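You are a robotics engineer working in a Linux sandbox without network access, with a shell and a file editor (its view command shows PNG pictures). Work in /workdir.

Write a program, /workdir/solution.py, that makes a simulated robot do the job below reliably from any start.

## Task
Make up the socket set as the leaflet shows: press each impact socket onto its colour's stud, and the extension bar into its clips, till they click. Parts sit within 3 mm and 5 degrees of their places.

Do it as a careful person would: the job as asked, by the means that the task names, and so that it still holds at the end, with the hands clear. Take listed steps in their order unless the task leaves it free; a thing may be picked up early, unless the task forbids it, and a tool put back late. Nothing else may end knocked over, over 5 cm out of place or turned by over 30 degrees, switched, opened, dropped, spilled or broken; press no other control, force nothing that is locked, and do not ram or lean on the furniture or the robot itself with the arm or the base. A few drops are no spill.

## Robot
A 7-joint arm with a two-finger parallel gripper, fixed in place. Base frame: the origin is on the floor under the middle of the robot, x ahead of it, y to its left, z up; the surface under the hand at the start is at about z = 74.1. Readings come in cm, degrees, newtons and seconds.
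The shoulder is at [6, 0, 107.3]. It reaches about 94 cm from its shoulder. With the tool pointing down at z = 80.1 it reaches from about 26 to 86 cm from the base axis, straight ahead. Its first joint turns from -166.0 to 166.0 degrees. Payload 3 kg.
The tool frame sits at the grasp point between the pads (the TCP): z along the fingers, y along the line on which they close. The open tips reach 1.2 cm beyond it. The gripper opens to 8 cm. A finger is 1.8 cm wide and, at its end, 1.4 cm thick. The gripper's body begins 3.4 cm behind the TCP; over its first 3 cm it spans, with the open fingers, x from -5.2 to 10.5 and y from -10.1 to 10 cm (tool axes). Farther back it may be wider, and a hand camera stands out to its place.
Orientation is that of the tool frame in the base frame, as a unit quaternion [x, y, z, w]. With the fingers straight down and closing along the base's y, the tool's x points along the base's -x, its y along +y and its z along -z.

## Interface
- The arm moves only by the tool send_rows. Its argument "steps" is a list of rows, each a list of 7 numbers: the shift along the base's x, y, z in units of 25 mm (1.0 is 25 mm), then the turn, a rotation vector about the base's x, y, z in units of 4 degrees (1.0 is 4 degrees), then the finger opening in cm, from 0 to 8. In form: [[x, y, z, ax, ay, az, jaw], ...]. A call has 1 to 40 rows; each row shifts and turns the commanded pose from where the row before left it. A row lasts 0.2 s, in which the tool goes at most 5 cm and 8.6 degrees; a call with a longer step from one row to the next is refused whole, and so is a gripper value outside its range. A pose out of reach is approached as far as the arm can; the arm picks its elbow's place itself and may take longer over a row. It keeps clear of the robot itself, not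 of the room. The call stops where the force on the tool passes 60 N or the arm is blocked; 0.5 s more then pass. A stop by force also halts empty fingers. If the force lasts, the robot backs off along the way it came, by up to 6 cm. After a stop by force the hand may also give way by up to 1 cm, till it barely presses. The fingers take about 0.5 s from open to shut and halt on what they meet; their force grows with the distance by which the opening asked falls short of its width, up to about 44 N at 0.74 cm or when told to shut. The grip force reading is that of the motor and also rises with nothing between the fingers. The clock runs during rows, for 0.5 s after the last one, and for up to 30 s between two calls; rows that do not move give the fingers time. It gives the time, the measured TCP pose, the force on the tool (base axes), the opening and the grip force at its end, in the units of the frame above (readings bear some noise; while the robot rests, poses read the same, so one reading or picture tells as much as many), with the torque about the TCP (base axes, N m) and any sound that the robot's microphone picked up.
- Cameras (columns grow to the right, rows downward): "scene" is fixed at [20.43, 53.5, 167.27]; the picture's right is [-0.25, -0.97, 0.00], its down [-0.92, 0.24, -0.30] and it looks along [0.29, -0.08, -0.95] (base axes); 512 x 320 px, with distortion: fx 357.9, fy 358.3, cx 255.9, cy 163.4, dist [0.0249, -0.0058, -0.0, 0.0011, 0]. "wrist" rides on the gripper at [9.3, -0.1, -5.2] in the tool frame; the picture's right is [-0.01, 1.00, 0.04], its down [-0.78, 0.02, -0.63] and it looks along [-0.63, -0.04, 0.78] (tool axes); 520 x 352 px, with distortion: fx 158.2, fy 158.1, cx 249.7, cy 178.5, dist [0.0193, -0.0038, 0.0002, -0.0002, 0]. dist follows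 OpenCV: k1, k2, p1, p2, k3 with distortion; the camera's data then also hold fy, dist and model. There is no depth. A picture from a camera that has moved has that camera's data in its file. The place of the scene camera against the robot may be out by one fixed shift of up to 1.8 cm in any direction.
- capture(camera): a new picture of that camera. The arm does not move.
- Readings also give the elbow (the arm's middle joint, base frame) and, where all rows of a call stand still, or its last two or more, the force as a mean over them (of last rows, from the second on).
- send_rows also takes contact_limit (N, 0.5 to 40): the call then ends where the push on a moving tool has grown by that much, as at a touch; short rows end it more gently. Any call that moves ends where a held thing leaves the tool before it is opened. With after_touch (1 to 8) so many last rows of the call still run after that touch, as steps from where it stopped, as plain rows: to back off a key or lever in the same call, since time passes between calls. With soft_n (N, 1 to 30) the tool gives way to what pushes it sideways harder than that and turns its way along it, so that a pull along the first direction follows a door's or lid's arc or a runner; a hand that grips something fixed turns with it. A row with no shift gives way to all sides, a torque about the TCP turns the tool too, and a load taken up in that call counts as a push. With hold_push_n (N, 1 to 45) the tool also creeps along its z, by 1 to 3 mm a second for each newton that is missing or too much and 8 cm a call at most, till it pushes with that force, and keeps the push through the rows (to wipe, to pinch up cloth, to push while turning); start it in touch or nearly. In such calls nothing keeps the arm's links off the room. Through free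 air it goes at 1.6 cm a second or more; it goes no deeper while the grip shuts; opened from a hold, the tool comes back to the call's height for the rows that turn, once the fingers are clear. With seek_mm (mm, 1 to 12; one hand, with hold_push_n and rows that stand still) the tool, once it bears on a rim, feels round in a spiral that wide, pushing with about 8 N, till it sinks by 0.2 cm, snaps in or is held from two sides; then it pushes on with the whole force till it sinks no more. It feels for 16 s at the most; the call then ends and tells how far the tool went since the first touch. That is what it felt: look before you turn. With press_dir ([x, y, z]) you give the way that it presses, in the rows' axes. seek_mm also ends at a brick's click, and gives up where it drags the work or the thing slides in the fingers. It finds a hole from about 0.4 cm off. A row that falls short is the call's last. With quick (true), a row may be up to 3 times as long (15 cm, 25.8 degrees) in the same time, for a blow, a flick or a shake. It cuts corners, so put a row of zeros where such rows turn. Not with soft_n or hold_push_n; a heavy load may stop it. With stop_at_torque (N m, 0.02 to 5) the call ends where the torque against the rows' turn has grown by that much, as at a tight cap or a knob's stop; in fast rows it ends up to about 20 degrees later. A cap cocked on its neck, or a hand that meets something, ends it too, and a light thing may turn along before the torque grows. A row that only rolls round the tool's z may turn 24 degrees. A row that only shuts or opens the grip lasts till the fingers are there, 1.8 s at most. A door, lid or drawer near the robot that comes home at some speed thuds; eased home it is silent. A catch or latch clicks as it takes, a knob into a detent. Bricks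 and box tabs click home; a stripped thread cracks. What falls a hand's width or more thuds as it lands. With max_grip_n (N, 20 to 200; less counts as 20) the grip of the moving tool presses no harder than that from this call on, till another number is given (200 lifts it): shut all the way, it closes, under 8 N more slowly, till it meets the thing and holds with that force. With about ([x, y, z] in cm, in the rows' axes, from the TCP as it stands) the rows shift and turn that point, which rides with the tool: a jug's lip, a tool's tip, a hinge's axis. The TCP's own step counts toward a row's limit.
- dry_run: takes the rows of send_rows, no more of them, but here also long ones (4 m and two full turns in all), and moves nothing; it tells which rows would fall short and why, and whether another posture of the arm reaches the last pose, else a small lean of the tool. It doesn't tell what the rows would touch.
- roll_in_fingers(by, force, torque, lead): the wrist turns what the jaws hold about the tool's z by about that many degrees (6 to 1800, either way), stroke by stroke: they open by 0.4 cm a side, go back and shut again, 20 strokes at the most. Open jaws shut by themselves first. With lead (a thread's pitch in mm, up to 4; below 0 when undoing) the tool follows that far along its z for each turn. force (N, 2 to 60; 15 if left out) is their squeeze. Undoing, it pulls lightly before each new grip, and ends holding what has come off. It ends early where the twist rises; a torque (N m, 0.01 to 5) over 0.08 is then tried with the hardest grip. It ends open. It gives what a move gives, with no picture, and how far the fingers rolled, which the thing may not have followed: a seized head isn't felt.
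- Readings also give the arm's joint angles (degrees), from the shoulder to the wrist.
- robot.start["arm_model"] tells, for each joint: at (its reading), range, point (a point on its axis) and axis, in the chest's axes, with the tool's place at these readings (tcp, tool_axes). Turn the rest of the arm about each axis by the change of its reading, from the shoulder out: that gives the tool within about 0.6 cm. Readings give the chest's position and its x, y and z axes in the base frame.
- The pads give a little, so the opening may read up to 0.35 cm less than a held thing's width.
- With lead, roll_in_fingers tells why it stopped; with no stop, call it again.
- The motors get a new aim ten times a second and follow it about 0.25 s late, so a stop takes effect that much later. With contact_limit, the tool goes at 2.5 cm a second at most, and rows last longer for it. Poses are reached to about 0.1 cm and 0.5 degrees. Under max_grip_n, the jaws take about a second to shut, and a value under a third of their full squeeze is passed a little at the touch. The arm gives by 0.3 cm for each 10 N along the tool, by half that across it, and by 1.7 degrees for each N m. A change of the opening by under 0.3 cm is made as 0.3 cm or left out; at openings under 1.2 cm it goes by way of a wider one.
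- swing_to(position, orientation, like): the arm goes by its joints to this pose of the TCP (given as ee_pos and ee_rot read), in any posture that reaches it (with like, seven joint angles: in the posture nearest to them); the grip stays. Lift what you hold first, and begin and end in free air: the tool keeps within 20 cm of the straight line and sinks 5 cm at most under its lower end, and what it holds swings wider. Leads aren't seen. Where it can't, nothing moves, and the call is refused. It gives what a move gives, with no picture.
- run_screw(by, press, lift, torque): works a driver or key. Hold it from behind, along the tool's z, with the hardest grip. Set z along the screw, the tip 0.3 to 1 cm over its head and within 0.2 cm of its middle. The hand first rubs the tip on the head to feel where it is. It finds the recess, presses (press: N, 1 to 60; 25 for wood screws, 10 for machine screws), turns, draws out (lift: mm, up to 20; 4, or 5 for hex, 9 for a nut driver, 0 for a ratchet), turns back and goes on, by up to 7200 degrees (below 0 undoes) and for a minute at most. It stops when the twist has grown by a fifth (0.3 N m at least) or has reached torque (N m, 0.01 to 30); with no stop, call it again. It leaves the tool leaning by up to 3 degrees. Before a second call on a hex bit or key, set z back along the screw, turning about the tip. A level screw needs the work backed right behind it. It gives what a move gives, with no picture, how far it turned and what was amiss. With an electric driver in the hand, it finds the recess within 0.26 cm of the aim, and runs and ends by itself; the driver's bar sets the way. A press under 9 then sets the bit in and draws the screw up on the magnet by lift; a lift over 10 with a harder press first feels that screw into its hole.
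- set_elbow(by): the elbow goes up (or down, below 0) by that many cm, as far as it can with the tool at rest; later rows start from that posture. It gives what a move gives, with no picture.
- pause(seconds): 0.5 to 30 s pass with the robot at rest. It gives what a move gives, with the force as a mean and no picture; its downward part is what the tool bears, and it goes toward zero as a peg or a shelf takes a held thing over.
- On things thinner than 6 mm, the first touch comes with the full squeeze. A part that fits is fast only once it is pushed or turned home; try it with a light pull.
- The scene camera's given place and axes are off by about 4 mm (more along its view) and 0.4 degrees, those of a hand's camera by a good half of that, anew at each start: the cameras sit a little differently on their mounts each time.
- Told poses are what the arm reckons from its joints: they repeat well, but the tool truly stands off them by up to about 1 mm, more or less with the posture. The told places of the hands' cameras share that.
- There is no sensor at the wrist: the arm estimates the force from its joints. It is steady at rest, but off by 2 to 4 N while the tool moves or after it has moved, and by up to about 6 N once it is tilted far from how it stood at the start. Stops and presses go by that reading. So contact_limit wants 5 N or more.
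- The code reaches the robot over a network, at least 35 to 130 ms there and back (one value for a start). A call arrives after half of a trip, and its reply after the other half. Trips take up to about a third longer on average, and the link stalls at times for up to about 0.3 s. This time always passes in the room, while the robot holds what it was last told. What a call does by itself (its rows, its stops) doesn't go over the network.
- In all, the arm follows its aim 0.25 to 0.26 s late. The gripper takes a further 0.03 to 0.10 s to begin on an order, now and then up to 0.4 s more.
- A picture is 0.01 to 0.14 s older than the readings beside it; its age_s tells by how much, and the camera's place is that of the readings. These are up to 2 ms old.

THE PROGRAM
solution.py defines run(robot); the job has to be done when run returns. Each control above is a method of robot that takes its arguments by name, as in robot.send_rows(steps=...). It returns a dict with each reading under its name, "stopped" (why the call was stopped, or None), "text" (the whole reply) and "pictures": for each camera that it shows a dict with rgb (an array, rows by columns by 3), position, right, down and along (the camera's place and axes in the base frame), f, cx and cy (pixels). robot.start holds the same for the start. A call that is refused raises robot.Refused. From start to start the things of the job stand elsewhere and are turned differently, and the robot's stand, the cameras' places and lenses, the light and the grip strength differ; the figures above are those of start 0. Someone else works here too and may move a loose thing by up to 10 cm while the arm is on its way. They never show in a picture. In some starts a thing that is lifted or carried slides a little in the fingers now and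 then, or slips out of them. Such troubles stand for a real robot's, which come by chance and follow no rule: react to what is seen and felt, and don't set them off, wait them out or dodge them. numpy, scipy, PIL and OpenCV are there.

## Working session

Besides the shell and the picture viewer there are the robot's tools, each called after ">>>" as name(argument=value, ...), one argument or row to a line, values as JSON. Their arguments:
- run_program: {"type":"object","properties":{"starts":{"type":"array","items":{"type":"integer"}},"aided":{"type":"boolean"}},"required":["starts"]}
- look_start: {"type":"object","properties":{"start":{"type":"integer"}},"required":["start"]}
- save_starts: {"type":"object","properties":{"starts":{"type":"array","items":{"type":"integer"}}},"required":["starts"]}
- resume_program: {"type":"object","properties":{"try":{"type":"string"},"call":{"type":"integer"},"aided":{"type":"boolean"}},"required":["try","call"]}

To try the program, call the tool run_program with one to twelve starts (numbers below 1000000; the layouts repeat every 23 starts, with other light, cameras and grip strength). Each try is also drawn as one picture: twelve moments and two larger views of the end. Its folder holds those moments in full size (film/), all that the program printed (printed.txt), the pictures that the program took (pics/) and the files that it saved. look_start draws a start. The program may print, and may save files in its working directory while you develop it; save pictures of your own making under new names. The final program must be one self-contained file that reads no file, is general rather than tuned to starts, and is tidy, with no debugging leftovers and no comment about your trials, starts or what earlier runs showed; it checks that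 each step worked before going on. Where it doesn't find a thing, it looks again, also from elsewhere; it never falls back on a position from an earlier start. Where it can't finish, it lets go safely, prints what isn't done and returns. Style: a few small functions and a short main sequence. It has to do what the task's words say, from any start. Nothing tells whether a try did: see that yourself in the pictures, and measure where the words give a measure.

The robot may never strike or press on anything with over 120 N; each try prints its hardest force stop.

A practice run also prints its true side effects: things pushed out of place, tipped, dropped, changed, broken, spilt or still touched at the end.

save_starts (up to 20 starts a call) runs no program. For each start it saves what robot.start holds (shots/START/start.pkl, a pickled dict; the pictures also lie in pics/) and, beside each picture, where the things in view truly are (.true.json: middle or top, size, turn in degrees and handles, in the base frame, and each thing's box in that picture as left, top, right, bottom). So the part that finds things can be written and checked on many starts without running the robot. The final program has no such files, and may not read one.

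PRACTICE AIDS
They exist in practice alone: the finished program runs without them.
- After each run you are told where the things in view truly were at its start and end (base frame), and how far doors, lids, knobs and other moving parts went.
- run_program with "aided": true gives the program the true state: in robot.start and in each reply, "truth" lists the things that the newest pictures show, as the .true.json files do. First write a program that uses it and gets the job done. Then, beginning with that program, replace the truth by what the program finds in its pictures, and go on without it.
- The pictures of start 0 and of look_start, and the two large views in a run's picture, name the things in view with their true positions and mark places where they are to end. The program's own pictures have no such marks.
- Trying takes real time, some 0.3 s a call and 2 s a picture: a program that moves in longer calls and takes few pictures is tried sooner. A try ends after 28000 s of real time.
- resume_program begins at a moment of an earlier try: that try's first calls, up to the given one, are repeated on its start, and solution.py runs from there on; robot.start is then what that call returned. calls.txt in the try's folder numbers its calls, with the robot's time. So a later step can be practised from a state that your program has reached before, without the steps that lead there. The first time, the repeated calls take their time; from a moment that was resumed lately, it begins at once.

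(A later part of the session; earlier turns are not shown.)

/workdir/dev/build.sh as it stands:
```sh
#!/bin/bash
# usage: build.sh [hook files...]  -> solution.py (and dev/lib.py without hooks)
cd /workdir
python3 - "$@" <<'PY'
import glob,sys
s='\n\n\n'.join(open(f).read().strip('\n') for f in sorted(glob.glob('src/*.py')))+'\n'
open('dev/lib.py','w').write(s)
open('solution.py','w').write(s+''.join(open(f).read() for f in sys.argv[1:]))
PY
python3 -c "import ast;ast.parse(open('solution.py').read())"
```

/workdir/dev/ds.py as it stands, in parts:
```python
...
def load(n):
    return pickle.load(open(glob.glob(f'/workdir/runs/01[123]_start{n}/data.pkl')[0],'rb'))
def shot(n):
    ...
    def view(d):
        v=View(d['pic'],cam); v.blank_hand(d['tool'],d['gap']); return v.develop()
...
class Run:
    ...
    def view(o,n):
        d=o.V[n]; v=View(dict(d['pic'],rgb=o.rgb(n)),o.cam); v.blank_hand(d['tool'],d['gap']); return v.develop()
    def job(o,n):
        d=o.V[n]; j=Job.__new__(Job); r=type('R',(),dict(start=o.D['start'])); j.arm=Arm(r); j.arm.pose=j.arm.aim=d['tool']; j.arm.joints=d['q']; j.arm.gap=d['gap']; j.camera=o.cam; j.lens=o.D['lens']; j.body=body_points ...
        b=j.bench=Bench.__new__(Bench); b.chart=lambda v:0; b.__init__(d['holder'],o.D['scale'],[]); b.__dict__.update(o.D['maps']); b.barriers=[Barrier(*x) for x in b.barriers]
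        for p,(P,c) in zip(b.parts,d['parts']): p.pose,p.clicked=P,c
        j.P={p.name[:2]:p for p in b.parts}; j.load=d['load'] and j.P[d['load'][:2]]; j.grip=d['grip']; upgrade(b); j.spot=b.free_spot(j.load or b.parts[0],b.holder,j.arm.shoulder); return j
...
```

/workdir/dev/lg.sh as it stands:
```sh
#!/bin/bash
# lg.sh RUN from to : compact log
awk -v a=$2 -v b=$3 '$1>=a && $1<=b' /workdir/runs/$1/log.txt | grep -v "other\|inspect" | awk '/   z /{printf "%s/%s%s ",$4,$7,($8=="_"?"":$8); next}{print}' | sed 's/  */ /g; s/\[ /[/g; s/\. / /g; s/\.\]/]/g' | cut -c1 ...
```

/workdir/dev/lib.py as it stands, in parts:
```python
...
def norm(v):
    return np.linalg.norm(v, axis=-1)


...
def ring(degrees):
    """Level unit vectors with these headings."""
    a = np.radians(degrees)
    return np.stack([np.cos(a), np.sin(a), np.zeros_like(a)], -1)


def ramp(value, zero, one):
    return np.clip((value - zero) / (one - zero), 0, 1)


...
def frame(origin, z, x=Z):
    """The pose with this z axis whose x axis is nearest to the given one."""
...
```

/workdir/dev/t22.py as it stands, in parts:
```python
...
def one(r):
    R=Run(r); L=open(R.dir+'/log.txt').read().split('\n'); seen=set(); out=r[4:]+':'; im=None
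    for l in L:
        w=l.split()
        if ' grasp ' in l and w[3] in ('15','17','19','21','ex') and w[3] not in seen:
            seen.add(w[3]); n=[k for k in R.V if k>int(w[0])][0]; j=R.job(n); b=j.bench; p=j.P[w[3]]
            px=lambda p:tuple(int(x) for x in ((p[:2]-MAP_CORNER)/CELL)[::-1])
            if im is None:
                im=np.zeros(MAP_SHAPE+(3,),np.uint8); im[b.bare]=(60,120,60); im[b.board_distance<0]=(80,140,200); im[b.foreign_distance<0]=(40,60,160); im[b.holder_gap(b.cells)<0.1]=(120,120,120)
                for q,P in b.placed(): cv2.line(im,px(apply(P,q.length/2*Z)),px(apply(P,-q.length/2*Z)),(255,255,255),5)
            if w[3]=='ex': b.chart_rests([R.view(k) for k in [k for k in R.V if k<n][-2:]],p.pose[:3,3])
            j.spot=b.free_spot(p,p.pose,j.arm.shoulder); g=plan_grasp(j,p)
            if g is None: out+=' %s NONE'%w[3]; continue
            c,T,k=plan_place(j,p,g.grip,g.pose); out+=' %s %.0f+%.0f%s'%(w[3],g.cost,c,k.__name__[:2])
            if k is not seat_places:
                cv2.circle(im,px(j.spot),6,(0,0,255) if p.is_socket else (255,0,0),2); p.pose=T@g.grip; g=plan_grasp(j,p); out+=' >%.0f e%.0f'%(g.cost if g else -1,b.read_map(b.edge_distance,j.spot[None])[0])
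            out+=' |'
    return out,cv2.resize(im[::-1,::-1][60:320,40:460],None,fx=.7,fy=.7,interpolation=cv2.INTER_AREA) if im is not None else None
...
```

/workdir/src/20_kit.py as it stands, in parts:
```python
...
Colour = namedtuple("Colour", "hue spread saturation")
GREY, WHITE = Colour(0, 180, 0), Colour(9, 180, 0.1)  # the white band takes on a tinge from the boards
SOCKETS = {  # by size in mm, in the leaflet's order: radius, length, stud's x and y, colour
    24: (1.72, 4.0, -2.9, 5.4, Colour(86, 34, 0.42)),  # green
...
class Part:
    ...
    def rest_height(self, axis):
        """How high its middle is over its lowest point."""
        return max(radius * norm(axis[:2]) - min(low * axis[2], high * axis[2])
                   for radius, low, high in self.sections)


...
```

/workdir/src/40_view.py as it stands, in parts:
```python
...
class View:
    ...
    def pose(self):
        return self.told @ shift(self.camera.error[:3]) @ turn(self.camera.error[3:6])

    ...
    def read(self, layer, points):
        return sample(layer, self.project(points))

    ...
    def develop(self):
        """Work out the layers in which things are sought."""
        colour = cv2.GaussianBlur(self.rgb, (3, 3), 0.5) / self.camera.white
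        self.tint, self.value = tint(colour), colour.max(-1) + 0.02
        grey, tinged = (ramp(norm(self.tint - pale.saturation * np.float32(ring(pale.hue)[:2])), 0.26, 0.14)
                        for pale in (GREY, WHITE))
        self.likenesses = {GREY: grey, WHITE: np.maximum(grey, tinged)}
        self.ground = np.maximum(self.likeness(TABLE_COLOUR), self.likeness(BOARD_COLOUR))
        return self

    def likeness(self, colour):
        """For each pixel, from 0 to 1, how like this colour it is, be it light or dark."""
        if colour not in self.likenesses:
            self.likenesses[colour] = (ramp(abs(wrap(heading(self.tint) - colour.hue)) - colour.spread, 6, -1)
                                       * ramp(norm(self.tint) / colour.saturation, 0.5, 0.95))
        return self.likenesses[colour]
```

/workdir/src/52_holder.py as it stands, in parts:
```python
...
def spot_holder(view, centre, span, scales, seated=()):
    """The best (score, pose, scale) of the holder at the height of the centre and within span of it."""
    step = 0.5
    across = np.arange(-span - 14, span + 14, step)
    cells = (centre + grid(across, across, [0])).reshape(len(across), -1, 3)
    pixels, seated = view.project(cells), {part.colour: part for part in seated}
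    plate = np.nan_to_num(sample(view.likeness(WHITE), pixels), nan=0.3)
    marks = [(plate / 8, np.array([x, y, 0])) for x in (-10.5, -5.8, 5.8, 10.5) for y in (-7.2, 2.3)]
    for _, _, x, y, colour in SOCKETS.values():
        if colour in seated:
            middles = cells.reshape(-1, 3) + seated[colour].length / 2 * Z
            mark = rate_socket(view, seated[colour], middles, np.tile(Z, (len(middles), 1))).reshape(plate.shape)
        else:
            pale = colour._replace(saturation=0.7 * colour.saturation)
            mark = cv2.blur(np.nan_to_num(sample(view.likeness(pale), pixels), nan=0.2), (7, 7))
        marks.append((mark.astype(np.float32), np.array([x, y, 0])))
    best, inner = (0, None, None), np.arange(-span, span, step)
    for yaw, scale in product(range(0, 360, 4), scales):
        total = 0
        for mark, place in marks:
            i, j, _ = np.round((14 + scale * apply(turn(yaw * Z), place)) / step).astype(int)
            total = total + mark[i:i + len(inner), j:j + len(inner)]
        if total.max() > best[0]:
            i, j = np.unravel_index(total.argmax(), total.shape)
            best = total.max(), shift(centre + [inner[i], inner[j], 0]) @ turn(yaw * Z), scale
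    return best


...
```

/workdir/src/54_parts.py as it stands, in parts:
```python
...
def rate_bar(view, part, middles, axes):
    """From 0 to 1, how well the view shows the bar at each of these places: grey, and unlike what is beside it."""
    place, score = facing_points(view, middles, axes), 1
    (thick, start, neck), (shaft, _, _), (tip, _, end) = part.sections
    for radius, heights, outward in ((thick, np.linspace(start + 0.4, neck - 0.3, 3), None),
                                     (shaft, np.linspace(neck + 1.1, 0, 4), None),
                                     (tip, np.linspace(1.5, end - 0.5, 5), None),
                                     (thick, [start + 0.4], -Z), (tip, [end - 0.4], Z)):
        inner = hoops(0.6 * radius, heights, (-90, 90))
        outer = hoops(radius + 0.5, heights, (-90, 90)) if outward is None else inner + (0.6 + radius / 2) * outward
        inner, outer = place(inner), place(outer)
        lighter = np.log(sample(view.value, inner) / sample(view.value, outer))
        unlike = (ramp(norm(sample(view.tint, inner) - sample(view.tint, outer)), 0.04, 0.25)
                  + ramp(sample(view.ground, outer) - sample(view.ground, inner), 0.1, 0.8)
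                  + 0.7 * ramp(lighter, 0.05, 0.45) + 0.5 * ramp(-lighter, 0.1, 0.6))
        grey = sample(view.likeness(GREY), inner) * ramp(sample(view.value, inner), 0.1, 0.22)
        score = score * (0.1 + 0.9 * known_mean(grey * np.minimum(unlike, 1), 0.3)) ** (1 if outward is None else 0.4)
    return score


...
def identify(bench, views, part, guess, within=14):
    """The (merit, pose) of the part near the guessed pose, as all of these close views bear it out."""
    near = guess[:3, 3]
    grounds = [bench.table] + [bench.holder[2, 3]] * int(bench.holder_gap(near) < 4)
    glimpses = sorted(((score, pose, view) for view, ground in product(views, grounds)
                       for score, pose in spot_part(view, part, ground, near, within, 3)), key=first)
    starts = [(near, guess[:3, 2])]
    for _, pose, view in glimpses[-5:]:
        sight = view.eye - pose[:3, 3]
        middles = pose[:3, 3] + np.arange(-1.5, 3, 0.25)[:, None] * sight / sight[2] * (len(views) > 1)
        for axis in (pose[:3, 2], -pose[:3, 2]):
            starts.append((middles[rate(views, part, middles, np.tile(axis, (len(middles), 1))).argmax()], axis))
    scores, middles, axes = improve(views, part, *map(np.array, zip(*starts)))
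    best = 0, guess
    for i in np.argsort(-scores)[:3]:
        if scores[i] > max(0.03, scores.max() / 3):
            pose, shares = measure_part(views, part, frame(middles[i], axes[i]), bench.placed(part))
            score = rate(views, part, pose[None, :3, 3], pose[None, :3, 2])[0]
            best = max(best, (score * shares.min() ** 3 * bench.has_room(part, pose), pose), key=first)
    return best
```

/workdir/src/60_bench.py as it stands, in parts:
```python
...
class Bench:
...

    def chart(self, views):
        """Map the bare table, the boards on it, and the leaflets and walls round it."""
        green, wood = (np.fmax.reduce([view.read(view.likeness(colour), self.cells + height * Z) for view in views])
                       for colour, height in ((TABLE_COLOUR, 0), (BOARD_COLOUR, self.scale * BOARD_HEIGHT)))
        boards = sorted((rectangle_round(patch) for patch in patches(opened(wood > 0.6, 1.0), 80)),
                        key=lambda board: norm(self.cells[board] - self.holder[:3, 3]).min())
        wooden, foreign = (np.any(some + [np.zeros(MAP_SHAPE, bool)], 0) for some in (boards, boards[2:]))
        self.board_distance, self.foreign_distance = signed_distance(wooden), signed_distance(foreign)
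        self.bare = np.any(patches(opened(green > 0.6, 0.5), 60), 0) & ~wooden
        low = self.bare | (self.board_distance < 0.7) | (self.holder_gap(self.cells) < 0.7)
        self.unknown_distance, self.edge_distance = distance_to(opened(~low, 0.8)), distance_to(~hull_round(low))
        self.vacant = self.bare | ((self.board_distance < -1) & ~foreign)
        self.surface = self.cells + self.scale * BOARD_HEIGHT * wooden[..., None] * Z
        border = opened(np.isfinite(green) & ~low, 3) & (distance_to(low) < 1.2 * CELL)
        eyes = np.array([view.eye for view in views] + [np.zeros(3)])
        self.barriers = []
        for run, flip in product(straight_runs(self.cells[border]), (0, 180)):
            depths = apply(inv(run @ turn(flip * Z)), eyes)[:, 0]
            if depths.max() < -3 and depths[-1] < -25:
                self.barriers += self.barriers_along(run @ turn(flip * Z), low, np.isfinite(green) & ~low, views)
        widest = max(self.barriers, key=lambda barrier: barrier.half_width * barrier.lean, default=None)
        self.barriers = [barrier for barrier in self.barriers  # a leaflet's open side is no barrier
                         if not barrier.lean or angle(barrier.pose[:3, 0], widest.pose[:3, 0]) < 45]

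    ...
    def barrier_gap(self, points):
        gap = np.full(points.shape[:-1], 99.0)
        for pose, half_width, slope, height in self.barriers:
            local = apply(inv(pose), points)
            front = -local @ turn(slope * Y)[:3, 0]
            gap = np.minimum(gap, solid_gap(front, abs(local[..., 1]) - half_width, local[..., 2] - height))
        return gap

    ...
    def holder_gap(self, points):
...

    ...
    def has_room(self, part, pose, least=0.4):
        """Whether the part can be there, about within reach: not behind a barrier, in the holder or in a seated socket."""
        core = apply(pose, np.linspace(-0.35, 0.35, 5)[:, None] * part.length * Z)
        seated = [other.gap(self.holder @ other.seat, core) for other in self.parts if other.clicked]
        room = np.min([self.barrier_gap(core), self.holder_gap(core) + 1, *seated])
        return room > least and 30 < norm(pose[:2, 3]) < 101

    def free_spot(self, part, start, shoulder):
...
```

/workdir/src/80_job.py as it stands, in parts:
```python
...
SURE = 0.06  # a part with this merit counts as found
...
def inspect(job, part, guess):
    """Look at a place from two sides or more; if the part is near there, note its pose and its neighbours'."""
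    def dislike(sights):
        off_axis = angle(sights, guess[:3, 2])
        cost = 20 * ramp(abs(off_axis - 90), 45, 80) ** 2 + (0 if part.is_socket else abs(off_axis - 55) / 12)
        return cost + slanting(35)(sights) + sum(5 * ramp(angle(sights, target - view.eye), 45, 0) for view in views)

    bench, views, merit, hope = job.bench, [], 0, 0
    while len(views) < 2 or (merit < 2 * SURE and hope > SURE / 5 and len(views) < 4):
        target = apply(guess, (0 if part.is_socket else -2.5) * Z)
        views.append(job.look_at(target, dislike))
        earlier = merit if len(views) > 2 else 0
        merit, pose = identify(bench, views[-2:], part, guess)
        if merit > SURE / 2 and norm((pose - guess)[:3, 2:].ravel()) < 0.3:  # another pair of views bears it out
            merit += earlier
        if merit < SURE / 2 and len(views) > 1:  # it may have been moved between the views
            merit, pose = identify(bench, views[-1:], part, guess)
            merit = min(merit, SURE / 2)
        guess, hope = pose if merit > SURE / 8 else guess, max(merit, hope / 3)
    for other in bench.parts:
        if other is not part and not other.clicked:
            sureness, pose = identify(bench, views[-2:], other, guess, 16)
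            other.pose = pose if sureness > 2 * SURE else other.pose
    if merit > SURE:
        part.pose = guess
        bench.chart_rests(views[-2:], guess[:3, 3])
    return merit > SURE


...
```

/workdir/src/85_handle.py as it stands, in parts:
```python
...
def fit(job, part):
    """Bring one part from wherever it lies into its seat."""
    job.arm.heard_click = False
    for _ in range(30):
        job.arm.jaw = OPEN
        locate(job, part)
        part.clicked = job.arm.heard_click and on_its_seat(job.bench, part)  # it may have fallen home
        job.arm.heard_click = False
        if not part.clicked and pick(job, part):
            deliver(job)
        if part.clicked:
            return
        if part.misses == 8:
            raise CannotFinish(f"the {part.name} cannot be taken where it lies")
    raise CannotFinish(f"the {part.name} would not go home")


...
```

```bash
cd /workdir && cat > dev/sub.py <<'E'
def sub(f,a,b,n=1):
    f='/workdir/src/'+f if '/' not in f else f
    s=open(f).read(); assert s.count(a)>=1,(f,a); open(f,'w').write(s.replace(a,b) if n==0 else s.replace(a,b,n))
E
cd dev && python - <<'E'
from sub import sub
sub('20_kit.py','GREY, WHITE = Colour(0, 180, 0), Colour(9, 180, 0.1)  # the white band takes on a tinge from the boards\n','GREY, WHITE = Colour(0, 180, 0), Colour(9, 180, 0)  # white may bear a tinge of that hue, cast by the boards\n')
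sub('40_view.py',"""grey, tinged = (ramp(norm(self.tint - pale.saturation * np.float32(ring(pale.hue)[:2])), 0.26, 0.14)
                        for pale in (GREY, WHITE))
""","""grey, tinged = (ramp(norm(self.tint - np.float32(cast * ring(WHITE.hue)[:2])), 0.26, 0.14) for cast in (0, 0.1))
""")
sub('52_holder.py',"view.likeness(WHITE)","view.likeness(GREY)")
sub('60_bench.py','''    def chart(self, views):''','''    def relax_last_colour(self):
        """On a board, red looks almost orange: allow for that once no socket is left to mistake for the last."""
        loose = [part for part in self.parts if part.is_socket and not part.clicked]
        if len(loose) == 1:
            loose[0].colour = loose[0].colour._replace(spread=35)

    def chart(self, views):''')
sub('85_handle.py','''    job.arm.heard_click = False
    for _ in range(30):''','''    job.bench.relax_last_colour()
    job.arm.heard_click = False
    for _ in range(30):''')
E
cd .. && dev/build.sh dev/log.py && cd dev && cat > t27.py <<'E'
# replay 2-view identify for the logged id events of a part; true vs false merits
from ds import *
import re as _re
name=sys.argv[1]; asname=sys.argv[2]
for d in sys.argv[3:]:
  for dd in sorted(glob.glob('/workdir/runs/'+d)):
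    r=Run(dd.split('/')[-1]); ns=list(r.V); res=[]
    for l in open(dd+'/log.txt'):
        m=_re.match(r'\s*(\d+)\s+\d+\s+id %s 2 (\S+) \[\s*(\S+)\s+(\S+)\s+(\S+?)\s*\] ax\[\s*(\S+)\s+(\S+)\s+(\S+?)\s*\]'%name,l)
        if not m or len(res)>=8: continue
        n=int(m[1]); i=ns.index(n); vs=[r.view(k) for k in ns[i-1:i+1]]; j=r.job(n); j.bench.relax_last_colour(); p=j.P[asname]
        if asname!=name: p.clicked=False; j.P[name].pose=None
        g=frame(np.array([float(x) for x in m.groups()[2:5]]),np.array([float(x) for x in m.groups()[5:8]]))
        me,P=identify(j.bench,vs,p,g,14 if asname==name else 3); t=r.V[n]['all'][j.P[name].name]
        res.append('%d:%s>%.2f%s'%(n,m[2],me,'' if norm(P[:3,3]-t['centre'])<1 else 'F'))
    print(dd.split('/')[-1],*res,flush=True)
E
(python t27.py 19 19 041_start53 040_start50 041_start57 041_start5[24] > /tmp/a.txt &  python t27.py 15 15 041_start59 040_start48 041_start5[2-6] > /tmp/b.txt; wait); cat /tmp/a.txt /tmp/b.txt
```

```text
041_start53 470:0.38>0.45 508:0.00>0.42 542:0.00>0.41 550:0.00>0.00F 554:0.00>0.00F 560:0.00>0.00F 569:0.00>0.00F
040_start50 615:0.25>0.31 641:0.10>0.17 646:0.06>0.13 652:0.05>0.09 684:0.00>0.06F 693:0.11>0.22 697:0.00>0.06F 702:0.03>0.05F
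041_start57 623:0.31>0.33 647:0.00>0.00F 681:0.28>0.28 703:0.09>0.20 708:0.07>0.17 724:0.02>0.09 728:0.02>0.02F 733:0.10>0.14
041_start52 714:0.61>0.60 752:0.35>0.36
041_start54 594:0.56>0.57 625:0.41>0.41 663:0.41>0.67
041_start59 468:0.00>0.00F 477:0.37>0.37 507:0.08>0.09 511:0.18>0.19 546:0.24>0.27
040_start48 429:0.27>0.27 449:0.01>0.01F 454:0.01>0.01F 459:0.00>0.01F 493:0.00>0.00F 501:0.00>0.00F 509:0.00>0.01F 513:0.00>0.00F
041_start52 481:0.60>0.60 519:0.34>0.46
041_start53 321:0.56>0.55 359:0.22>0.37
041_start54 362:0.29>0.30 399:0.18>0.51
041_start55 419:0.27>0.27 453:0.45>0.45
041_start56 399:0.32>0.34 428:0.26>0.26 466:0.21>0.27
```

```bash
cd /workdir/dev; (python t27.py 19 22 '041_start5[2-9]' > /tmp/a.txt &  python t27.py 19 22 '040_start4[0-7]' > /tmp/b.txt; wait); cat /tmp/a.txt /tmp/b.txt; ./lg.sh 040_start50 636 750 130 | grep -v look | head -40
```

```text
041_start52 714:0.61>0.00 752:0.35>0.01
041_start53 470:0.38>0.08 508:0.00>0.02 542:0.00>0.02 550:0.00>0.00F 554:0.00>0.00F 560:0.00>0.00F 569:0.00>0.00F
041_start54 594:0.56>0.04 625:0.41>0.03 663:0.41>0.01
041_start55 610:0.62>0.01F 644:0.47>0.00 662:0.12>0.00 692:0.34>0.00 726:0.50>0.00
041_start56 618:0.19>0.00 656:0.36>0.01
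041_start57 623:0.31>0.02 647:0.00>0.00F 681:0.28>0.00 703:0.09>0.01F 708:0.07>0.01 724:0.02>0.00F 728:0.02>0.01F 733:0.10>0.01
041_start58 567:0.47>0.00 600:0.54>0.00 637:0.61>0.00
041_start59 738:0.52>0.01 768:0.16>0.01 805:0.23>0.01
040_start40 546:0.54>0.03 575:0.55>0.01 612:0.53>0.01
040_start41 642:0.41>0.00 676:0.39>0.00 716:0.45>0.00
040_start42 913:0.28>0.01F 952:0.34>0.00
040_start43 1039:0.49>0.01 1079:0.59>0.00
040_start44 991:0.46>0.00 1021:0.21>0.00 1056:0.60>0.00 1087:0.51>0.00 1137:0.47>0.00
040_start45 752:0.60>0.00 790:0.71>0.00
040_start46 746:0.47>0.00 763:0.41>0.00 788:0.30>0.00 817:0.65>0.00 849:0.65>0.00 885:0.54>0.00
040_start47 618:0.61>0.00 640:0.34>0.00 671:0.64>0.00 708:0.58>0.00
636 877 id 19 1 0.00 [61.8 19.2 75.1] ax[0 0 1] err[1.87 2.03 0.14] tilt 180
641 884 id 19 2 0.10 [59.9 17.2 74.9] ax[-0.01 -0.01 -1 ] err[-0.04 0 -0.07] tilt 180
646 892 id 19 2 0.06 [59.9 17.2 74.9] ax[0 0 -1] err[-0.03 0 -0.08] tilt 180
646 892 id 19 1 0.05 [58.8 20.6 78.9] ax[0.15 -0 0.99] err[-1.15 3.39 3.95] tilt 180
652 904 id 19 2 0.05 [59.9 17.2 75 ] ax[0.02 -0.01 -1 ] err[0.01 -0.03 -0.05] tilt 180
652 904 id 19 1 0.04 [59.5 18.2 75.3] ax[0.16 0.01 0.99] err[-0.44 0.97 0.29] tilt 180
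652 904 !! miss 19
676 929 !! survey
680 933 id 19 1 0.02 [59.4 17.1 74.2] ax[0 0 1] err[-0.47 -0.08 -0.79] tilt 180
684 938 id 19 2 0.00 [59.4 17.1 74.2] ax[0 0 1] err[-0.47 -0.08 -0.79] tilt 180
684 938 id 19 1 0.00 [59.4 17.1 74.2] ax[0 0 1] err[-0.47 -0.08 -0.79] tilt 180
684 938 !! miss 19
688 944 id 19 1 0.17 [59.9 17.2 74.9] ax[0 -0 -1] err[-0.02 -0.03 -0.06] tilt 180
693 951 id 19 2 0.11 [59.9 17.2 74.9] ax[0.01 0.01 -1 ] err[-0.03 -0.01 -0.07] tilt 180
697 956 id 19 2 0.00 [59.9 17.2 74.9] ax[0.01 0.01 -1 ] err[-0.03 -0.01 -0.07] tilt 180
697 956 id 19 1 0.04 [58.1 19.2 78.5] ax[0.08 -0.07 0.99] err[-1.8 1.98 3.55] tilt 180
702 965 id 19 2 0.03 [60 17.1 73.8] ax[-0.01 0.02 1 ] err[0.08 -0.1 -1.2 ] tilt 180
702 965 id 19 1 0.03 [60.1 17.1 73.6] ax[-0.03 -0.05 1 ] err[0.25 -0.07 -1.41] tilt 180
702 965 !! miss 19
706 970 id 19 1 0.00 [60 10 73.1] ax[0 0 1] err[0.1 -7.2 -1.86] tilt 180
710 973 id 19 1 0.12 [59.9 17.5 74.6] ax[-0.06 0.06 1 ] err[-0.03 0.34 -0.44] tilt 180
715 980 id 19 1 0.00 [59.9 17.5 74.6] ax[-0.06 0.06 1 ] err[-0.03 0.34 -0.44] tilt 180
719 985 id 19 2 0.00 [59.9 17.5 74.6] ax[-0.06 0.06 1 ] err[-0.03 0.34 -0.44] tilt 180
719 985 id 19 1 0.05 [60.5 17.4 74.8] ax[-0.13 -0.04 0.99] err[0.63 0.2 -0.19] tilt 180
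724 993 id 19 2 0.00 [60.5 17.4 74.8] ax[-0.13 -0.04 0.99] err[0.63 0.2 -0.19] tilt 180
724 993 id 19 1 0.00 [60.5 17.4 74.8] ax[-0.13 -0.04 0.99] err[0.63 0.2 -0.19] tilt 180
724 993 !! miss 19
729 1002 id 19 1 0.02 [60.4 16.8 75.1] ax[-0.32 0.2 -0.93] err[0.51 -0.4 0.13] tilt 180
733 1005 id 19 1 0.09 [59.7 17.1 74.9] ax[-0.04 -0.02 -1 ] err[-0.16 -0.06 -0.06] tilt 180
737 1010 id 19 1 0.00 [59.7 17.1 74.9] ax[-0.04 -0.02 -1 ] err[-0.16 -0.06 -0.06] tilt 180
741 1015 id 19 2 0.08 [59.9 17.2 74.9] ax[0 0.01 -1 ] err[-0.04 -0 -0.06] tilt 180
746 1023 id 19 2 0.04 [59.9 17.2 74.9] ax[-0.01 -0.02 -1 ] err[-0.04 -0.04 -0.05] tilt 180
746 1023 id 19 1 0.00 [59.9 17.2 74.9] ax[0 0.01 -1 ] err[-0.04 -0 -0.06] tilt 180
750 1027 id 19 2 0.03 [59.9 17.1 73.6] ax[-0.03 0.1 0.99] err[-0.01 -0.14 -1.39] tilt 180
750 1027 id 19 1 0.07 [60 17.2 75.1] ax[0.01 0.01 -1 ] err[0.12 0.02 0.09] tilt 180
750 1027 !! miss 19
```

```bash
cd /workdir/dev && python - <<'E'
from sub import sub
sub('60_bench.py','''        """Whether the part can be there, about within reach: not behind a barrier, in the holder or in a seated socket."""
''','''        """Whether the part can be there: about within reach, not behind a barrier, and not sunk into anything."""
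''')
sub('60_bench.py','''        room = np.min([self.barrier_gap(core), self.holder_gap(core) + 1, *seated])
        return room > least and''','''        room = np.min([self.barrier_gap(core), self.holder_gap(core) + 1, *seated])
        height = pose[2, 3] - part.rest_height(pose[:3, 2]) - self.table
        return min(room, height + 1) > least and''')
sub('54_parts.py','''    best = 0, guess
    for i in np.argsort''','''    scores *= [bench.has_room(part, frame(middle, axis), 0) for middle, axis in zip(middles, axes)]
    best = 0, guess
    for i in np.argsort''')
sub('80_job.py','''            other.pose = pose if sureness > 2 * SURE else other.pose
''','''            same_place = norm((pose - guess)[:3, 3]) < 1
            if sureness > max(2 * SURE, merit * same_place):
                other.pose, merit = pose, 0 if same_place else merit
''')
E
cd .. && dev/build.sh dev/log.py && cd dev && (python t27.py 19 19 041_start53 040_start50 041_start57 > /tmp/a.txt &  python t27.py 15 15 041_start59 '041_start5[2-6]' > /tmp/b.txt; wait); cat /tmp/a.txt /tmp/b.txt;  ./lg.sh 041_start57 636 735 130 | grep -v look | head -30; ./lg.sh 041_start59 460 512 130 | grep -v look | head -20
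```

```text
041_start53 470:0.38>0.45 508:0.00>0.42 542:0.00>0.41 550:0.00>0.00F 554:0.00>0.00F 560:0.00>0.00F 569:0.00>0.00F
040_start50 615:0.25>0.31 641:0.10>0.17 646:0.06>0.13 652:0.05>0.09 684:0.00>0.14 693:0.11>0.23 697:0.00>0.13 702:0.03>0.01F
041_start57 623:0.31>0.33 647:0.00>0.00F 681:0.28>0.28 703:0.09>0.20 708:0.07>0.17 724:0.02>0.09 728:0.02>0.07 733:0.10>0.14
041_start59 468:0.00>0.00F 477:0.37>0.37 507:0.08>0.09 511:0.18>0.19 546:0.24>0.27
041_start52 481:0.60>0.60 519:0.34>0.46
041_start53 321:0.56>0.55 359:0.22>0.37
041_start54 362:0.29>0.30 399:0.18>0.51
041_start55 419:0.27>0.27 453:0.45>0.45
041_start56 399:0.32>0.34 428:0.26>0.26 466:0.21>0.27
636 906 !! slip
636 906 time_s: 905.5 ee_pos: [57.11, -0.39, 84.11] ee_rot: [0.409, 0.889, 0.075, -0.191] ft_force: [1.9, -0.5, 1.5] torque: [-0.1
643 912 id 19 1 0.00 [61.5 -10.5 77.2] ax[-0.28 0.41 0.87] err[21.95 9.18 2.71] tilt 90
647 918 id 19 2 0.00 [57.4 -0.7 75.2] ax[0 0 1] err[17.78 18.99 0.66] tilt 90
647 918 id 19 1 0.00 [61.8 -11.3 77.4] ax[-0.75 -0.66 0.07] err[22.16 8.44 2.92] tilt 90
647 918 !! miss 19
661 933 !! posture
661 933 [-45 3 0 118 0 69 0] [-32 3 -14 118 1 70 -0]
672 944 !! survey
676 948 id 19 1 0.69 [39.6 -19.7 74.5] ax[-0.81 0.59 -0.03] err[-0.03 -0.01 0.02] tilt 90
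681 957 id 19 2 0.28 [39.6 -19.7 74.6] ax[-0.81 0.58 -0.02] err[-0.05 0 0.07] tilt 90
681 957 grasp 19 1.15 jaw 4.28 [-30.4 38.9 75.2 1.7 18.8 -5.3] grip [-0.21 -0 0.56] [0.94 -0 0.34] spot [58 14.8 74.05] 1.93
687 970 pre 0.76 [0.05 0.02 -0.06] [39.6 -19.7 74.6] ax[-0.81 0.58 -0.02] err[-0.05 0 0.07] tilt 90
690 979 picked gap 2.70 of 2.68
692 981 !! slip
692 981 time_s: 981.2 ee_pos: [39.61, -19.7, 83.06] ee_rot: [0.299, 0.94, 0.051, -0.156] ft_force: [2.1, 0.7, 0.8] torque: [-0.18,
699 991 id 19 1 0.28 [34.6 -16.2 74.8] ax[-0.01 0.01 -1 ] err[-0.18 0.16 -0.15] tilt 180
703 995 id 19 2 0.09 [34.7 -16.3 75 ] ax[-0.01 0.02 -1 ] err[-0.07 0.1 -0.03] tilt 180
708 1003 id 19 2 0.07 [34.7 -16.3 75 ] ax[0 0.03 -1 ] err[-0.05 0.08 -0.02] tilt 180
708 1003 grasp 19 2.46 jaw 4.28 [-29.2 33.6 76.1 -16.7 36.4 -152.8] grip [0.28 0 1.26] [0.64 0 0.77] spot [58 14.8 74.05] 1.71
716 1018 pre 0.16 [0.13 0.11 0 ] [34.7 -16.3 75 ] ax[0 0.03 -1 ] err[5.65 -5.42 -0.02] tilt 180
716 1018 !! nopick 19
720 1022 id 19 1 0.17 [28.5 -10.5 74.4] ax[-0.01 -0.01 -1 ] err[-0.57 0.37 -0.59] tilt 180
724 1026 id 19 2 0.02 [29 -10.9 75 ] ax[-0.01 -0 -1 ] err[-0.06 0.02 -0.03] tilt 180
724 1026 id 19 1 0.00 [29 -11 74.6] ax[0.13 0.25 -0.96] err[-0.09 -0.07 -0.37] tilt 180
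728 1031 id 19 2 0.02 [29 -10.9 75 ] ax[-0.01 -0.01 -1 ] err[-0.05 0.02 -0.03] tilt 180
728 1031 id 19 1 0.15 [28.5 -10.6 74.1] ax[0.02 -0.02 -1 ] err[-0.59 0.26 -0.88] tilt 180
731 1038 !! REFUSED swing_to
731 1038 it found no way there; nothing moved {'position': [4.15353718882653, 13.969642820689467, 95.81354412747632], 'like': [118
732 1042 !! REACH
464 628 id 15 1 0.02 [30.6 3.3 76.2] ax[-0.58 0.77 0.27] err[-25.25 53.53 1.26] tilt 90
468 632 id 15 2 0.00 [30.6 3.3 76.2] ax[-0.58 0.77 0.27] err[-25.25 53.53 1.26] tilt 90
468 632 id 15 1 0.00 [30.6 3.3 76.2] ax[-0.58 0.77 0.27] err[-25.25 53.53 1.26] tilt 90
468 632 !! miss 15
473 640 id 15 1 0.33 [55.8 -50.3 74.9] ax[0.69 -0.73 0.01] err[0 -0.14 0 ] tilt 90
477 646 id 15 2 0.37 [55.8 -50.3 75 ] ax[0.68 -0.74 0.01] err[-0.05 -0.12 0.05] tilt 90
477 646 grasp 15 1.75 jaw 3.88 [-45.3 70.8 75.6 -0 -0.3 -2.1] grip [0 0 0.6] [-1 -0 -0] spot [57.2 -20.4 74.6] 0.85
482 655 pre 0.90 [-0.02 0.04 0.03] [55.8 -50.3 75 ] ax[0.68 -0.74 0.01] err[-0.05 -0.12 0.05] tilt 90
485 664 picked gap 2.27 of 2.28
491 671 hand 0.96 [0.1 -0.05 -0.02] ang 1.16 roll -4.47 [57.1 -20.4 81.9] ax[0.86 -0.51 -0.02] err[-0.03 -0.11 0.09] tilt 90
76.57/-0 76.42/0 76.39/3 76.39/8 499 682 set down [-21.7 55.21 76.32 -0.14 -0.94 -7.63]
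503 685 id 15 1 0.03 [57.5 -20.5 75.2] ax[0.86 -0.46 -0.23] err[0.32 -0.16 -0.54] tilt 90
507 690 id 15 2 0.08 [57.3 -20.4 75.7] ax[0.86 -0.5 0.02] err[0.09 -0.13 0.04] tilt 90
511 696 id 15 2 0.18 [57.3 -20.4 75.8] ax[0.87 -0.49 -0.01] err[0.05 -0.1 0.07] tilt 90
511 696 grasp 15 2.18 jaw 3.88 [-21.9 56.2 76.4 4 30.5 172.6] grip [-0.63 -0 1.06] [0.87 -0 -0.5 ] spot [57.2 -20.4 74.6] 2.52
```

```bash
cd /workdir/dev && python - <<'E'
from sub import sub
sub('60_bench.py','30 < norm(pose[:2, 3]) < 101','25 < norm(pose[:2, 3]) < 101')
E
cd .. && dev/build.sh dev/log.py; cd dev; cat slips.py; python slips.py '04[01]*'
```

```text
import sys,re,glob,pickle,numpy as np
for d in sorted(sum([glob.glob('/workdir/runs/'+a) for a in sys.argv[1:]],[])):
    L=open(d+'/log.txt').read().split('\n'); D=pickle.load(open(d+'/data.pkl','rb')); C={int(l.split()[0]):l.split()[-1] for l in open(d+'/calls.txt') if l.split() and l.split()[0].isdigit()}
    V=[v for v in D['V'] if v['holder'] is not None]; table=V[-1]['holder'][2,3]-1.45*D['scale']; out=[]
    for i,l in enumerate(L):
        if ' grasp ' in l: name=l.split()[3]
        if 'picked' in l: n0,t0=int(l.split()[0]),int(l.split()[1])
        if '!!' in l and ('slip' in l or 'held thing' in l):
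            n=int(l.split()[0]); p=np.array(eval(re.search(r'ee_pos: (\[.*?\])',L[i+1])[1]))
            nx=[int(m.split()[0]) for m in L[i:] if ' grasp ' in m or 'cpu' in m][0]; v=[v for v in V if v['n']<=nx][-1]
            if v['all']: t=[t for k,t in v['all'].items() if k[:2]==name][0]; c=t['centre']
            else: c=[P[:3,3] if P is not None else np.zeros(3) for P,k in v['parts'] if not k][0]
            out.append('%s %s+%d h%.0f d%.0f'%(name,C[n][:2],n-n0,p[2]-table,np.linalg.norm((c-p)[:2])))
    print(d[-7:].strip('_start'),' | '.join(out))
40 
41 
42 22 se+1 h11 d0 | 15 se+1 h11 d4 | 15 se+1 h11 d4 | 15 se+4 h14 d15 | ex se+1 h9 d2
43 24 se+4 h11 d13 | 30 se+4 h16 d4 | 17 se+4 h12 d19 | 17 se+4 h14 d5 | 17 se+2 h11 d3 | 15 se+32 h4 d1 | 15 se+4 h13 d10 | 15 se+1 h11 d0 | 15 se+1 h10 d0
44 17 se+2 h11 d7 | 17 se+2 h11 d3 | 17 se+12 h11 d3 | 17 se+4 h14 d1 | 21 se+54 h13 d2 | 19 se+12 h9 d4
45 
46 21 se+4 h13 d12 | 19 se+4 h11 d7 | 19 se+12 h7 d3
47 17 se+8 h8 d0 | 15 se+2 h10 d3 | 21 se+1 h10 d0 | 19 se+42 h4 d1
48 17 se+13 h4 d1 | 17 se+1 h10 d1 | 15 se+2 h10 d43
49 
50 30 se+2 h11 d11 | 19 se+4 h11 d3
51 
52 30 se+2 h11 d8
53 
54 30 se+2 h11 d1 | 21 se+1 h11 d0
55 30 se+1 h11 d0 | 19 se+1 h6 d12
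56 
57 15 sw+3 h12 d2 | 21 se+1 h10 d2 | 19 se+4 h11 d26 | 19 se+2 h10 d6 | 19 se+4 h13 d10
58 24 se+1 h10 d1 | 24 se+2 h12 d6 | 24 se+6 h12 d0 | 17 se+4 h14 d5 | 15 se+12 h8 d3
59 21 se+2 h10 d2
```

```bash
cd /workdir && cat src/70_plan.py
```

```text
# ---------------------------------------------------------------- planning

STANDOFF = 4.5  # the hand takes its last look from this far before a grasp
HOVER_HEIGHT, TRAVEL_HEIGHT = 7.0, 8.0
Grasp = namedtuple("Grasp", "pose grip jaw cost")  # the grip is the part's pose in the tool frame


def hand_points(job):
    """Points on the hand and on its load, in the tool frame."""
    load, jaw = ([apply(job.grip, job.load.hull())], job.load.width(job.grip)) if job.load else ([], OPEN)
    return np.vstack([job.body, finger_points(jaw, -1), finger_points(jaw, 1)] + load)


def crowding(job, poses, jaw, load=None):
    """A cost for each tool pose that grows as hand or wrist come near to anything but the load."""
    def gap(points):
        placed = apply_each(poses, points)
        return job.bench.gap(placed, load).min(1), job.bench.clutter_gap(placed).min(1)

    fingers, finger_clutter = gap(np.vstack([finger_points(jaw, -1), finger_points(jaw, 1)]))
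    body, body_clutter = gap(job.body)
    posture = job.arm.posture(poses)
    back = unit(posture.elbow - posture.wrist)
    joints = np.stack([posture.wrist + aside * posture.hinge + along * back
                       for aside, along in ((0, 0), (7.5, 0), (6, 8), (3, 16), (0, 24))], 1)
    wrist = job.bench.gap(joints, load).min(1) - 5.5
    cost = (3 * ramp(fingers, 0.6, 0) ** 2 + 6 * ramp(np.minimum(body, wrist), 1.8, 0) ** 2
            + 15 * ramp(fingers, 0.15, 0.02) + 25 * ramp(body, 0.5, 0.2)
            + 60 * ramp(finger_clutter, 0.2, -0.6) + 20 * ramp(body_clutter, 0.8, -3))
    return np.where((fingers < 0.02) | (body < 0.2) | (wrist < 0.4), np.inf, cost)


def pose_cost(job, poses, jaw, load=None):
    poses = np.array(poses)
    cost = job.arm.strain(poses)
    reachable = np.isfinite(cost)
    if reachable.any():
        cost[reachable] += crowding(job, poses[reachable], jaw, load)
    return cost


def effort(arm, start, poses):
    """A small cost for turning the joints from one tool pose to each of the others."""
    return abs(arm.posture(np.array(poses)).joints - arm.posture(start).joints).sum(1) / 400


def raised(job, pose, height=HOVER_HEIGHT):
    """The tool pose, lifted till all of hand and load is that high over the table."""
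    lowest = apply(pose, hand_points(job))[:, 2].min()
    return shift(max(0, job.bench.table + height - lowest) * Z) @ pose


def departure(job, pose):
    """The tool pose, lifted for travelling; a stretched arm draws in as it rises."""
    above, out = raised(job, pose, TRAVEL_HEIGHT), (pose[:3, 3] - job.arm.shoulder) * (X + Y)
    return shift(-(above - pose)[2, 3] * ramp(norm(out), 82, 86) * unit(out)) @ above


def backed_off(pose, distance):
    """The tool pose, moved up as straight as fingers on both sides of a thing allow."""
    return shift(distance * unit(Z - pose[2, 1] * pose[:3, 1])) @ pose


def plan_route(job, goal):
    """The joint angles by way of which to swing to a raised goal: higher up and
    drawn in toward the base as far as the things on the table ask."""
    arm, bench, points = job.arm, job.bench, hand_points(job)
    ends = np.array([arm.joints, arm.posture(goal).joints])
    routes = []
    for farthest, rise in ((np.inf, 0), (np.inf, 5), (70, 3), (62, 5), (54, 5), (54, 12), (46, 12)):
        poses, inner = np.array([arm.aim, goal]), ends.copy()
        out = (poses[:, :3, 3] - arm.shoulder) * (X + Y)
        poses[:, :3, 3] += rise * Z - unit(out) * np.maximum(norm(out) - farthest, 0)[:, None]
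        inner[:, :4] = arm.posture(poses).joints[:, :4]
        stops = [ends[0], *inner, ends[1]] if rise else list(ends)
        swept = apply_each(arm.tool_poses(np.vstack([np.linspace(a, b, 25) for a, b in zip(stops, stops[1:])])), points)
        room = min(bench.barrier_gap(swept).min(), bench.clutter_gap(swept).min(),
                   swept[..., 2].min() - bench.table - HOVER_HEIGHT + 2.3)
        routes.append((rise / 100 - min(room, 2.5), stops[1:]))
    return min(routes, key=first)[1]


def plan_view(job, target, dislike, distance=17.0, spins=range(-90, 181, 45)):
    """A tool pose that shows the target well; dislike(sights) is a cost for each direction of sight."""
    arm, bench = job.arm, job.bench
    poses, sights, costs = [], [], []
    for inward, nod, spin, aside, farther in product((0, -20, -40), (0, 25), spins, (12, 25, 36), (0, 4, 9, 16, 30)):
        pose = arm.polar_pose(arm.bearing(target), 0, 0, inward, spin) @ turn(nod * Y)
        sights.append((pose @ turn(-aside * Y))[:3, 2])
        pose[:3, 3] = target - (distance + farther) * sights[-1] - pose[:3, :3] @ job.lens
        poses.append(pose)
        costs.append(farther / 4 + abs(aside - 30) / 25 + 10 * (raised(job, pose) - pose)[2, 3])
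    sights = np.array(sights)
    costs = costs + dislike(sights) + pose_cost(job, poses, OPEN, job.load) + effort(arm, arm.aim, poses)
    costs += 3 * ramp(bench.gap(target - np.arange(4, 16)[:, None, None] * sights).min(0), 1.2, 0)
    costs += 6 * ramp(bench.barrier_gap(apply_each(np.array(poses), job.body)).min(1), 4, 1)
    return raised(job, poses[np.argmin(costs)] if np.isfinite(costs.min()) else arm.aim)


def socket_grasps(part):
    """Yields grasps across the socket from all sides: near its top where that helps to stand it up."""
    base = part.pose if part.pose[2, 2] > 0.9 else frame(part.pose[:3, 3], part.pose[:3, 2])
    top = part.length / 2 - 0.7
    slants = (0, 15, 30, 40, 45, 50, 60, 70, 77, 90, 110, 130, 135, 140, 160, 180)
    for around, slant, flip in product(range(0, 360, 15), slants, (0, 180)):
        side, hand = base @ turn(around * Z), turn(slant * Y) @ DOWN @ turn(flip * Z)
        if (side @ hand)[2, 2] < -0.58 and (slant % 180 or not flip):
            along = top if slant < 80 else -top if part.pose[2, 2] < -0.5 else 0
            for out in (0, 0.3, 0.6, 0.9) if slant % 180 else (0,):
                pose = side @ shift([out, 0, along]) @ hand
                yield Grasp(pose, inv(pose) @ part.pose, part.thickness, out + 8 * (out > 0.7))


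def awkward_grasps(part):
    """Yields more grasps for a lying socket: by its ends, off its middle, and askew, from
    where it swings into line as the fingers shut."""
    level = frame(part.pose[:3, 3], part.pose[:3, 2])
    outline = grid([0], np.linspace(-1, 1, 15) * part.radius, np.linspace(-0.5, 0.5, 21) * part.length)
    hands = [turn(slant * Y) @ DOWN @ turn(flip * Z) for slant in range(40, 141, 10) for flip in (0, 180)]
    by_sides = product([0], (0, -20, 20, -30, 30, -40, 40), np.linspace(-1.5, 1.5, 7), (0, -15, 15))
    by_ends = product([90], (0, -12, 12, -24, 24), np.linspace(-0.8, 0.8, 5) * part.radius, (0, -6, 6))
    for (square, skew, aside, bank), out in product([*by_sides, *by_ends], (0.3, 0.65)):
        aligned, askew = (level @ turn(way * X) @ shift([out, 0, aside]) for way in (square, square + skew))
        points = apply(inv(askew) @ level, outline)
        across = points[abs(points[:, 2]) < 1.3, 1]
        askew = askew @ shift((across.min() + across.max()) / 2 * Y) @ turn(bank * Z)
        held = inv(aligned if square else aligned @ turn(bank * Z)) @ part.pose
        cost = 1 + abs(skew) / 3 + 2 * aside ** 2 + out + (1 + abs(bank) / 2 if square else abs(bank) / 15)
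        yield from (Grasp(askew @ hand, hand.T @ held, round(np.ptp(across), 1), cost) for hand in hands)


def bar_grasps(part):
    """Yields grasps across the shaft, best at its middle and with the thick end toward the camera."""
    level = frame(part.pose[:3, 3], part.pose[:3, 2])
    for around, slant, flip, along, out in product(range(-33, 34, 11), range(50, 131, 20), (0, 180),
                                                   (-0.2, -3.0, 2.0, 4.0), (0.35, 0.65)):
        hand = turn(slant * Y) @ DOWN @ turn(flip * Z)
        pose = level @ turn(around * Z) @ shift([out, 0, along]) @ hand
        cost = abs(around) / 5 + abs(slant - 90) / 15 + abs(along + 0.5) + out + (0 if hand[2, 0] < 0 else 1.5)
        yield Grasp(pose, inv(pose) @ part.pose, part.thickness, cost)


def rate_grasps(job, part, grasps):
    """Those of the grasps that are feasible, with some play in the jaws, the cheapest first."""
    poses, grips, spans, costs = map(np.array, zip(*grasps))
    costs = costs + effort(job.arm, job.arm.aim, poses)
    for failed in part.failed_grasps:
        costs += 8 * ramp(norm(turn_of(poses @ inv(failed))), 50, 0) * ramp(norm((poses - failed)[:, :3, 3]), 2.5, 1)
    grasps = []
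    for span, (play, price) in product(set(spans), ((1.6, 0), (0.8, 1))):
        same = np.nonzero(spans == span)[0]
        total = costs[same] + price + pose_cost(job, poses[same], span + play)
        grasps += [Grasp(poses[i], grips[i], span + play, cost) for i, cost in zip(same, total) if cost < np.inf]
    return sorted(grasps, key=lambda grasp: grasp.cost)


def seat_places(job, part, grip):
    """Yields (part pose, cost) for the ways in which the part fits its seat."""
    if not part.is_socket and abs(inv(grip)[2, 3]) > 0.9:
        return
    for roll in range(0, 360, 90 if part.is_socket else 3):
        place = job.bench.holder @ part.seat @ turn(roll * Z)
        tilt = angle(place[:3, :3] @ grip[2, :3], -Z)
        if tilt < 25:
            yield place, tilt / (2 if part.is_socket else 4)


def standing_places(job, part, grip):
    """Yields (part pose, cost) for standing a socket on the free spot; a slight lean rights itself."""
    slant = angle(grip[:3, 2], -Z)
    if not part.is_socket or slant > 85:
        return
    for spin, tip in product(range(0, 360, 30), (0, 5, 10, 15) if slant > 25 else (0,)):
        place = turn(spin * Z) @ turn(tip * unit(np.cross(inv(grip)[:3, 2], -Z)))
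        yield shift(job.spot + part.rest_height(place[:3, 2]) * Z) @ place, 8 + (tip / 7) ** 2


def lying_places(job, part, grip):
    """Yields (part pose, cost) for laying the part on the free spot, so that it is easy to take again."""
    if abs(grip[2, 2]) > 0.8:
        return
    held = inv(frame(grip[:3, 3], grip[:3, 2], -Z)) @ grip
    levels = np.array([frame(job.spot + part.radius * Z, way) for way in ring(np.arange(0, 360, 30))])
    regrasps = levels @ shift([0.6, 0, 1.2]) @ turn((45 if part.is_socket else 90) * Y) @ DOWN @ turn(180 * Z)
    for level, sequel in zip(levels, pose_cost(job, regrasps, 4.0, part)):
        yield level @ held, 17 + min(sequel, 12) / 2


def plain_places(job, part, grip):
    """Yields (part pose, cost) for setting the part on the free spot with the tool upright, however it is held."""
    depth = max(apply(grip, part.hull())[:, 2].max(), FINGERTIP + 0.2)
    for spin in range(0, 360, 30):
        yield shift(job.spot + depth * Z) @ turn(spin * Z) @ DOWN @ grip, 45


ASIDE = (standing_places, lying_places, plain_places)
ALL_PLACES = (seat_places, *ASIDE)


def plan_place(job, part, grip, start, kinds=ALL_PLACES):
    """The cheapest (cost, tool pose, kind) with which the part, so gripped, can be put somewhere."""
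    options = [(place, cost, kind) for kind in kinds for place, cost in kind(job, part, grip)]
    if not options:
        return np.inf, None, None
    places, costs, kinds = zip(*options)
    tools = np.array(places) @ inv(grip)
    costs = costs + pose_cost(job, tools, part.width(grip) + 0.8, part) + effort(job.arm, start, tools)
    best = np.argmin(costs)
    return costs[best], tools[best], kinds[best]


def best_grasp(job, part, grasps):
    """The (cost, grasp) that is cheapest along with the place to which it can bring the part."""
    least, best, tried = np.inf, None, Counter()
    for grasp in rate_grasps(job, part, grasps):
        family = tuple(np.round(grasp.grip[:3, 2:] * [10, 4]).ravel())
        if grasp.cost >= least or sum(tried.values()) > (250 if best else 800):
            break
        if tried[family] < (2 if part.is_socket and grasp.grip[2, 2] > -0.9 else 24):
            before = pose_cost(job, [backed_off(grasp.pose, way) for way in (1.5, 3, STANDOFF)], grasp.jaw).max()
            tried[family] += before < np.inf
            cost = grasp.cost + before / 4 + plan_place(job, part, grasp.grip, grasp.pose)[0]
            least, best = min((least, best), (cost, grasp), key=first)
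    return least, best


def plan_grasp(job, part):
    """The grasp that brings the part to its seat, or else a step nearer to that; or None."""
    cost, grasp = best_grasp(job, part, (socket_grasps if part.is_socket else bar_grasps)(part))
    if cost > 20 and part.is_socket and abs(part.pose[2, 2]) < 0.5:
        cost, grasp = min((cost, grasp), best_grasp(job, part, awkward_grasps(part)), key=first)
    return grasp


def plan_touch(job, part, point, stroke=np.zeros(3)):
    """The cheapest (cost, tool pose) that sets the fingertips on this point of a part, with room for a stroke."""
    poses = [shift(point + FINGERTIP * Z) @ turn(spin * Z) @ DOWN for spin in range(0, 360, 15)]
    costs = effort(job.arm, job.arm.aim, poses)
    for share in np.linspace(0, 1, 1 + int(norm(stroke))):
        costs += pose_cost(job, shift(share * stroke) @ poses, job.arm.jaw, part)
    return min(zip(costs, poses), key=first)


def plan_nudge(job, part):
    """The (tool pose, stroke) with which the fingertips draw a part to where it can be taken; or None."""
    pose, hull = part.pose, apply(part.pose, part.hull())
    top = pose[:3, 3] + (part.rest_height(pose[:3, 2]) if part.is_socket else part.thickness / 2) * Z
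    for length in (3, 6, 9):
        options = [(np.inf, None)]
        for stroke in length * ring(heading(pose[:3, 2]) + np.arange(0, 360, 45)):
            cost, touch = plan_touch(job, part, top, stroke)
            swept = hull + np.linspace(stroke / length, stroke, length)[:, None] + 0.3 * Z
            if cost < np.inf and job.bench.gap(swept, part).min() > -0.3:
                part.pose = shift(stroke) @ pose
                grasp, part.pose = plan_grasp(job, part), pose
                options += [(grasp.cost, (touch, stroke))] if grasp else []
        if best := min(options, key=first)[1]:
            return best
    return None
```

```bash
cd /workdir && cp -r src /tmp/src_before_skim && cp -r src dev/src_before_skim; cat src/00_head.py src/10_geometry.py
```

```text
"""Make up the socket set: each socket onto its colour's stud, then the bar into its clips."""
import re
from collections import Counter, namedtuple
from contextlib import suppress
from copy import copy
from itertools import product
from operator import itemgetter

import cv2
import numpy as np
from numpy.linalg import inv
from scipy import ndimage
from scipy.spatial.transform import Rotation


class CannotFinish(Exception):
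    """The job cannot go on; the message says why."""
# ---------------------------------------------------------------- geometry
# Poses are 4 x 4 matrices; lengths are in cm and angles in degrees.

X, Y, Z = np.eye(3)
first = itemgetter(0)


def norm(v):
    return np.linalg.norm(v, axis=-1)


def unit(v):
    return v / np.maximum(norm(v), 1e-9)[..., None]


def dot(a, b):
    return np.sum(a * b, -1)


def angle(a, b):
    return np.degrees(np.arccos(np.clip(dot(unit(a), unit(b)), -1, 1)))


def angle_round(axis, start, end):
    return np.degrees(np.arctan2(dot(np.cross(start, end), axis), dot(start, end)))


def heading(v):
    return np.degrees(np.arctan2(v[..., 1], v[..., 0]))


def wrap(degrees, period=360):
    return (degrees + period / 2) % period - period / 2


def ring(degrees):
    """Level unit vectors with these headings."""
    a = np.radians(degrees)
    return np.stack([np.cos(a), np.sin(a), np.zeros_like(a)], -1)


def ramp(value, zero, one):
    return np.clip((value - zero) / (one - zero), 0, 1)


def shift(offset):
    pose = np.eye(4)
    pose[:3, 3] = offset
    return pose


def turn(rotvec):
    pose = np.eye(4)
    pose[:3, :3] = cv2.Rodrigues(np.radians(np.asarray(rotvec, float)))[0]
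    return pose


def turn_of(pose):
    return Rotation.from_matrix(pose[..., :3, :3]).as_rotvec(degrees=True)


def lean(start, end):
    """The shortest turn that takes one direction to another."""
    return turn(unit(np.cross(start, end)) * angle(start, end))


def frame(origin, z, x=Z):
    """The pose with this z axis whose x axis is nearest to the given one."""
    z = unit(z)
    y = np.cross(z, x)
    y = unit(y if norm(y) > 1e-6 else np.cross(z, X))
    pose = shift(origin)
    pose[:3, :3] = np.column_stack([np.cross(y, z), y, z])
    return pose


def apply(pose, points):
    return points @ pose[:3, :3].T + pose[:3, 3]


def apply_each(poses, points):
    return points @ poses[:, :3, :3].transpose(0, 2, 1) + poses[:, None, :3, 3]


def grid(xs, ys, zs):
    return np.stack(np.meshgrid(xs, ys, zs, indexing="ij"), -1).reshape(-1, 3).astype(float)
```

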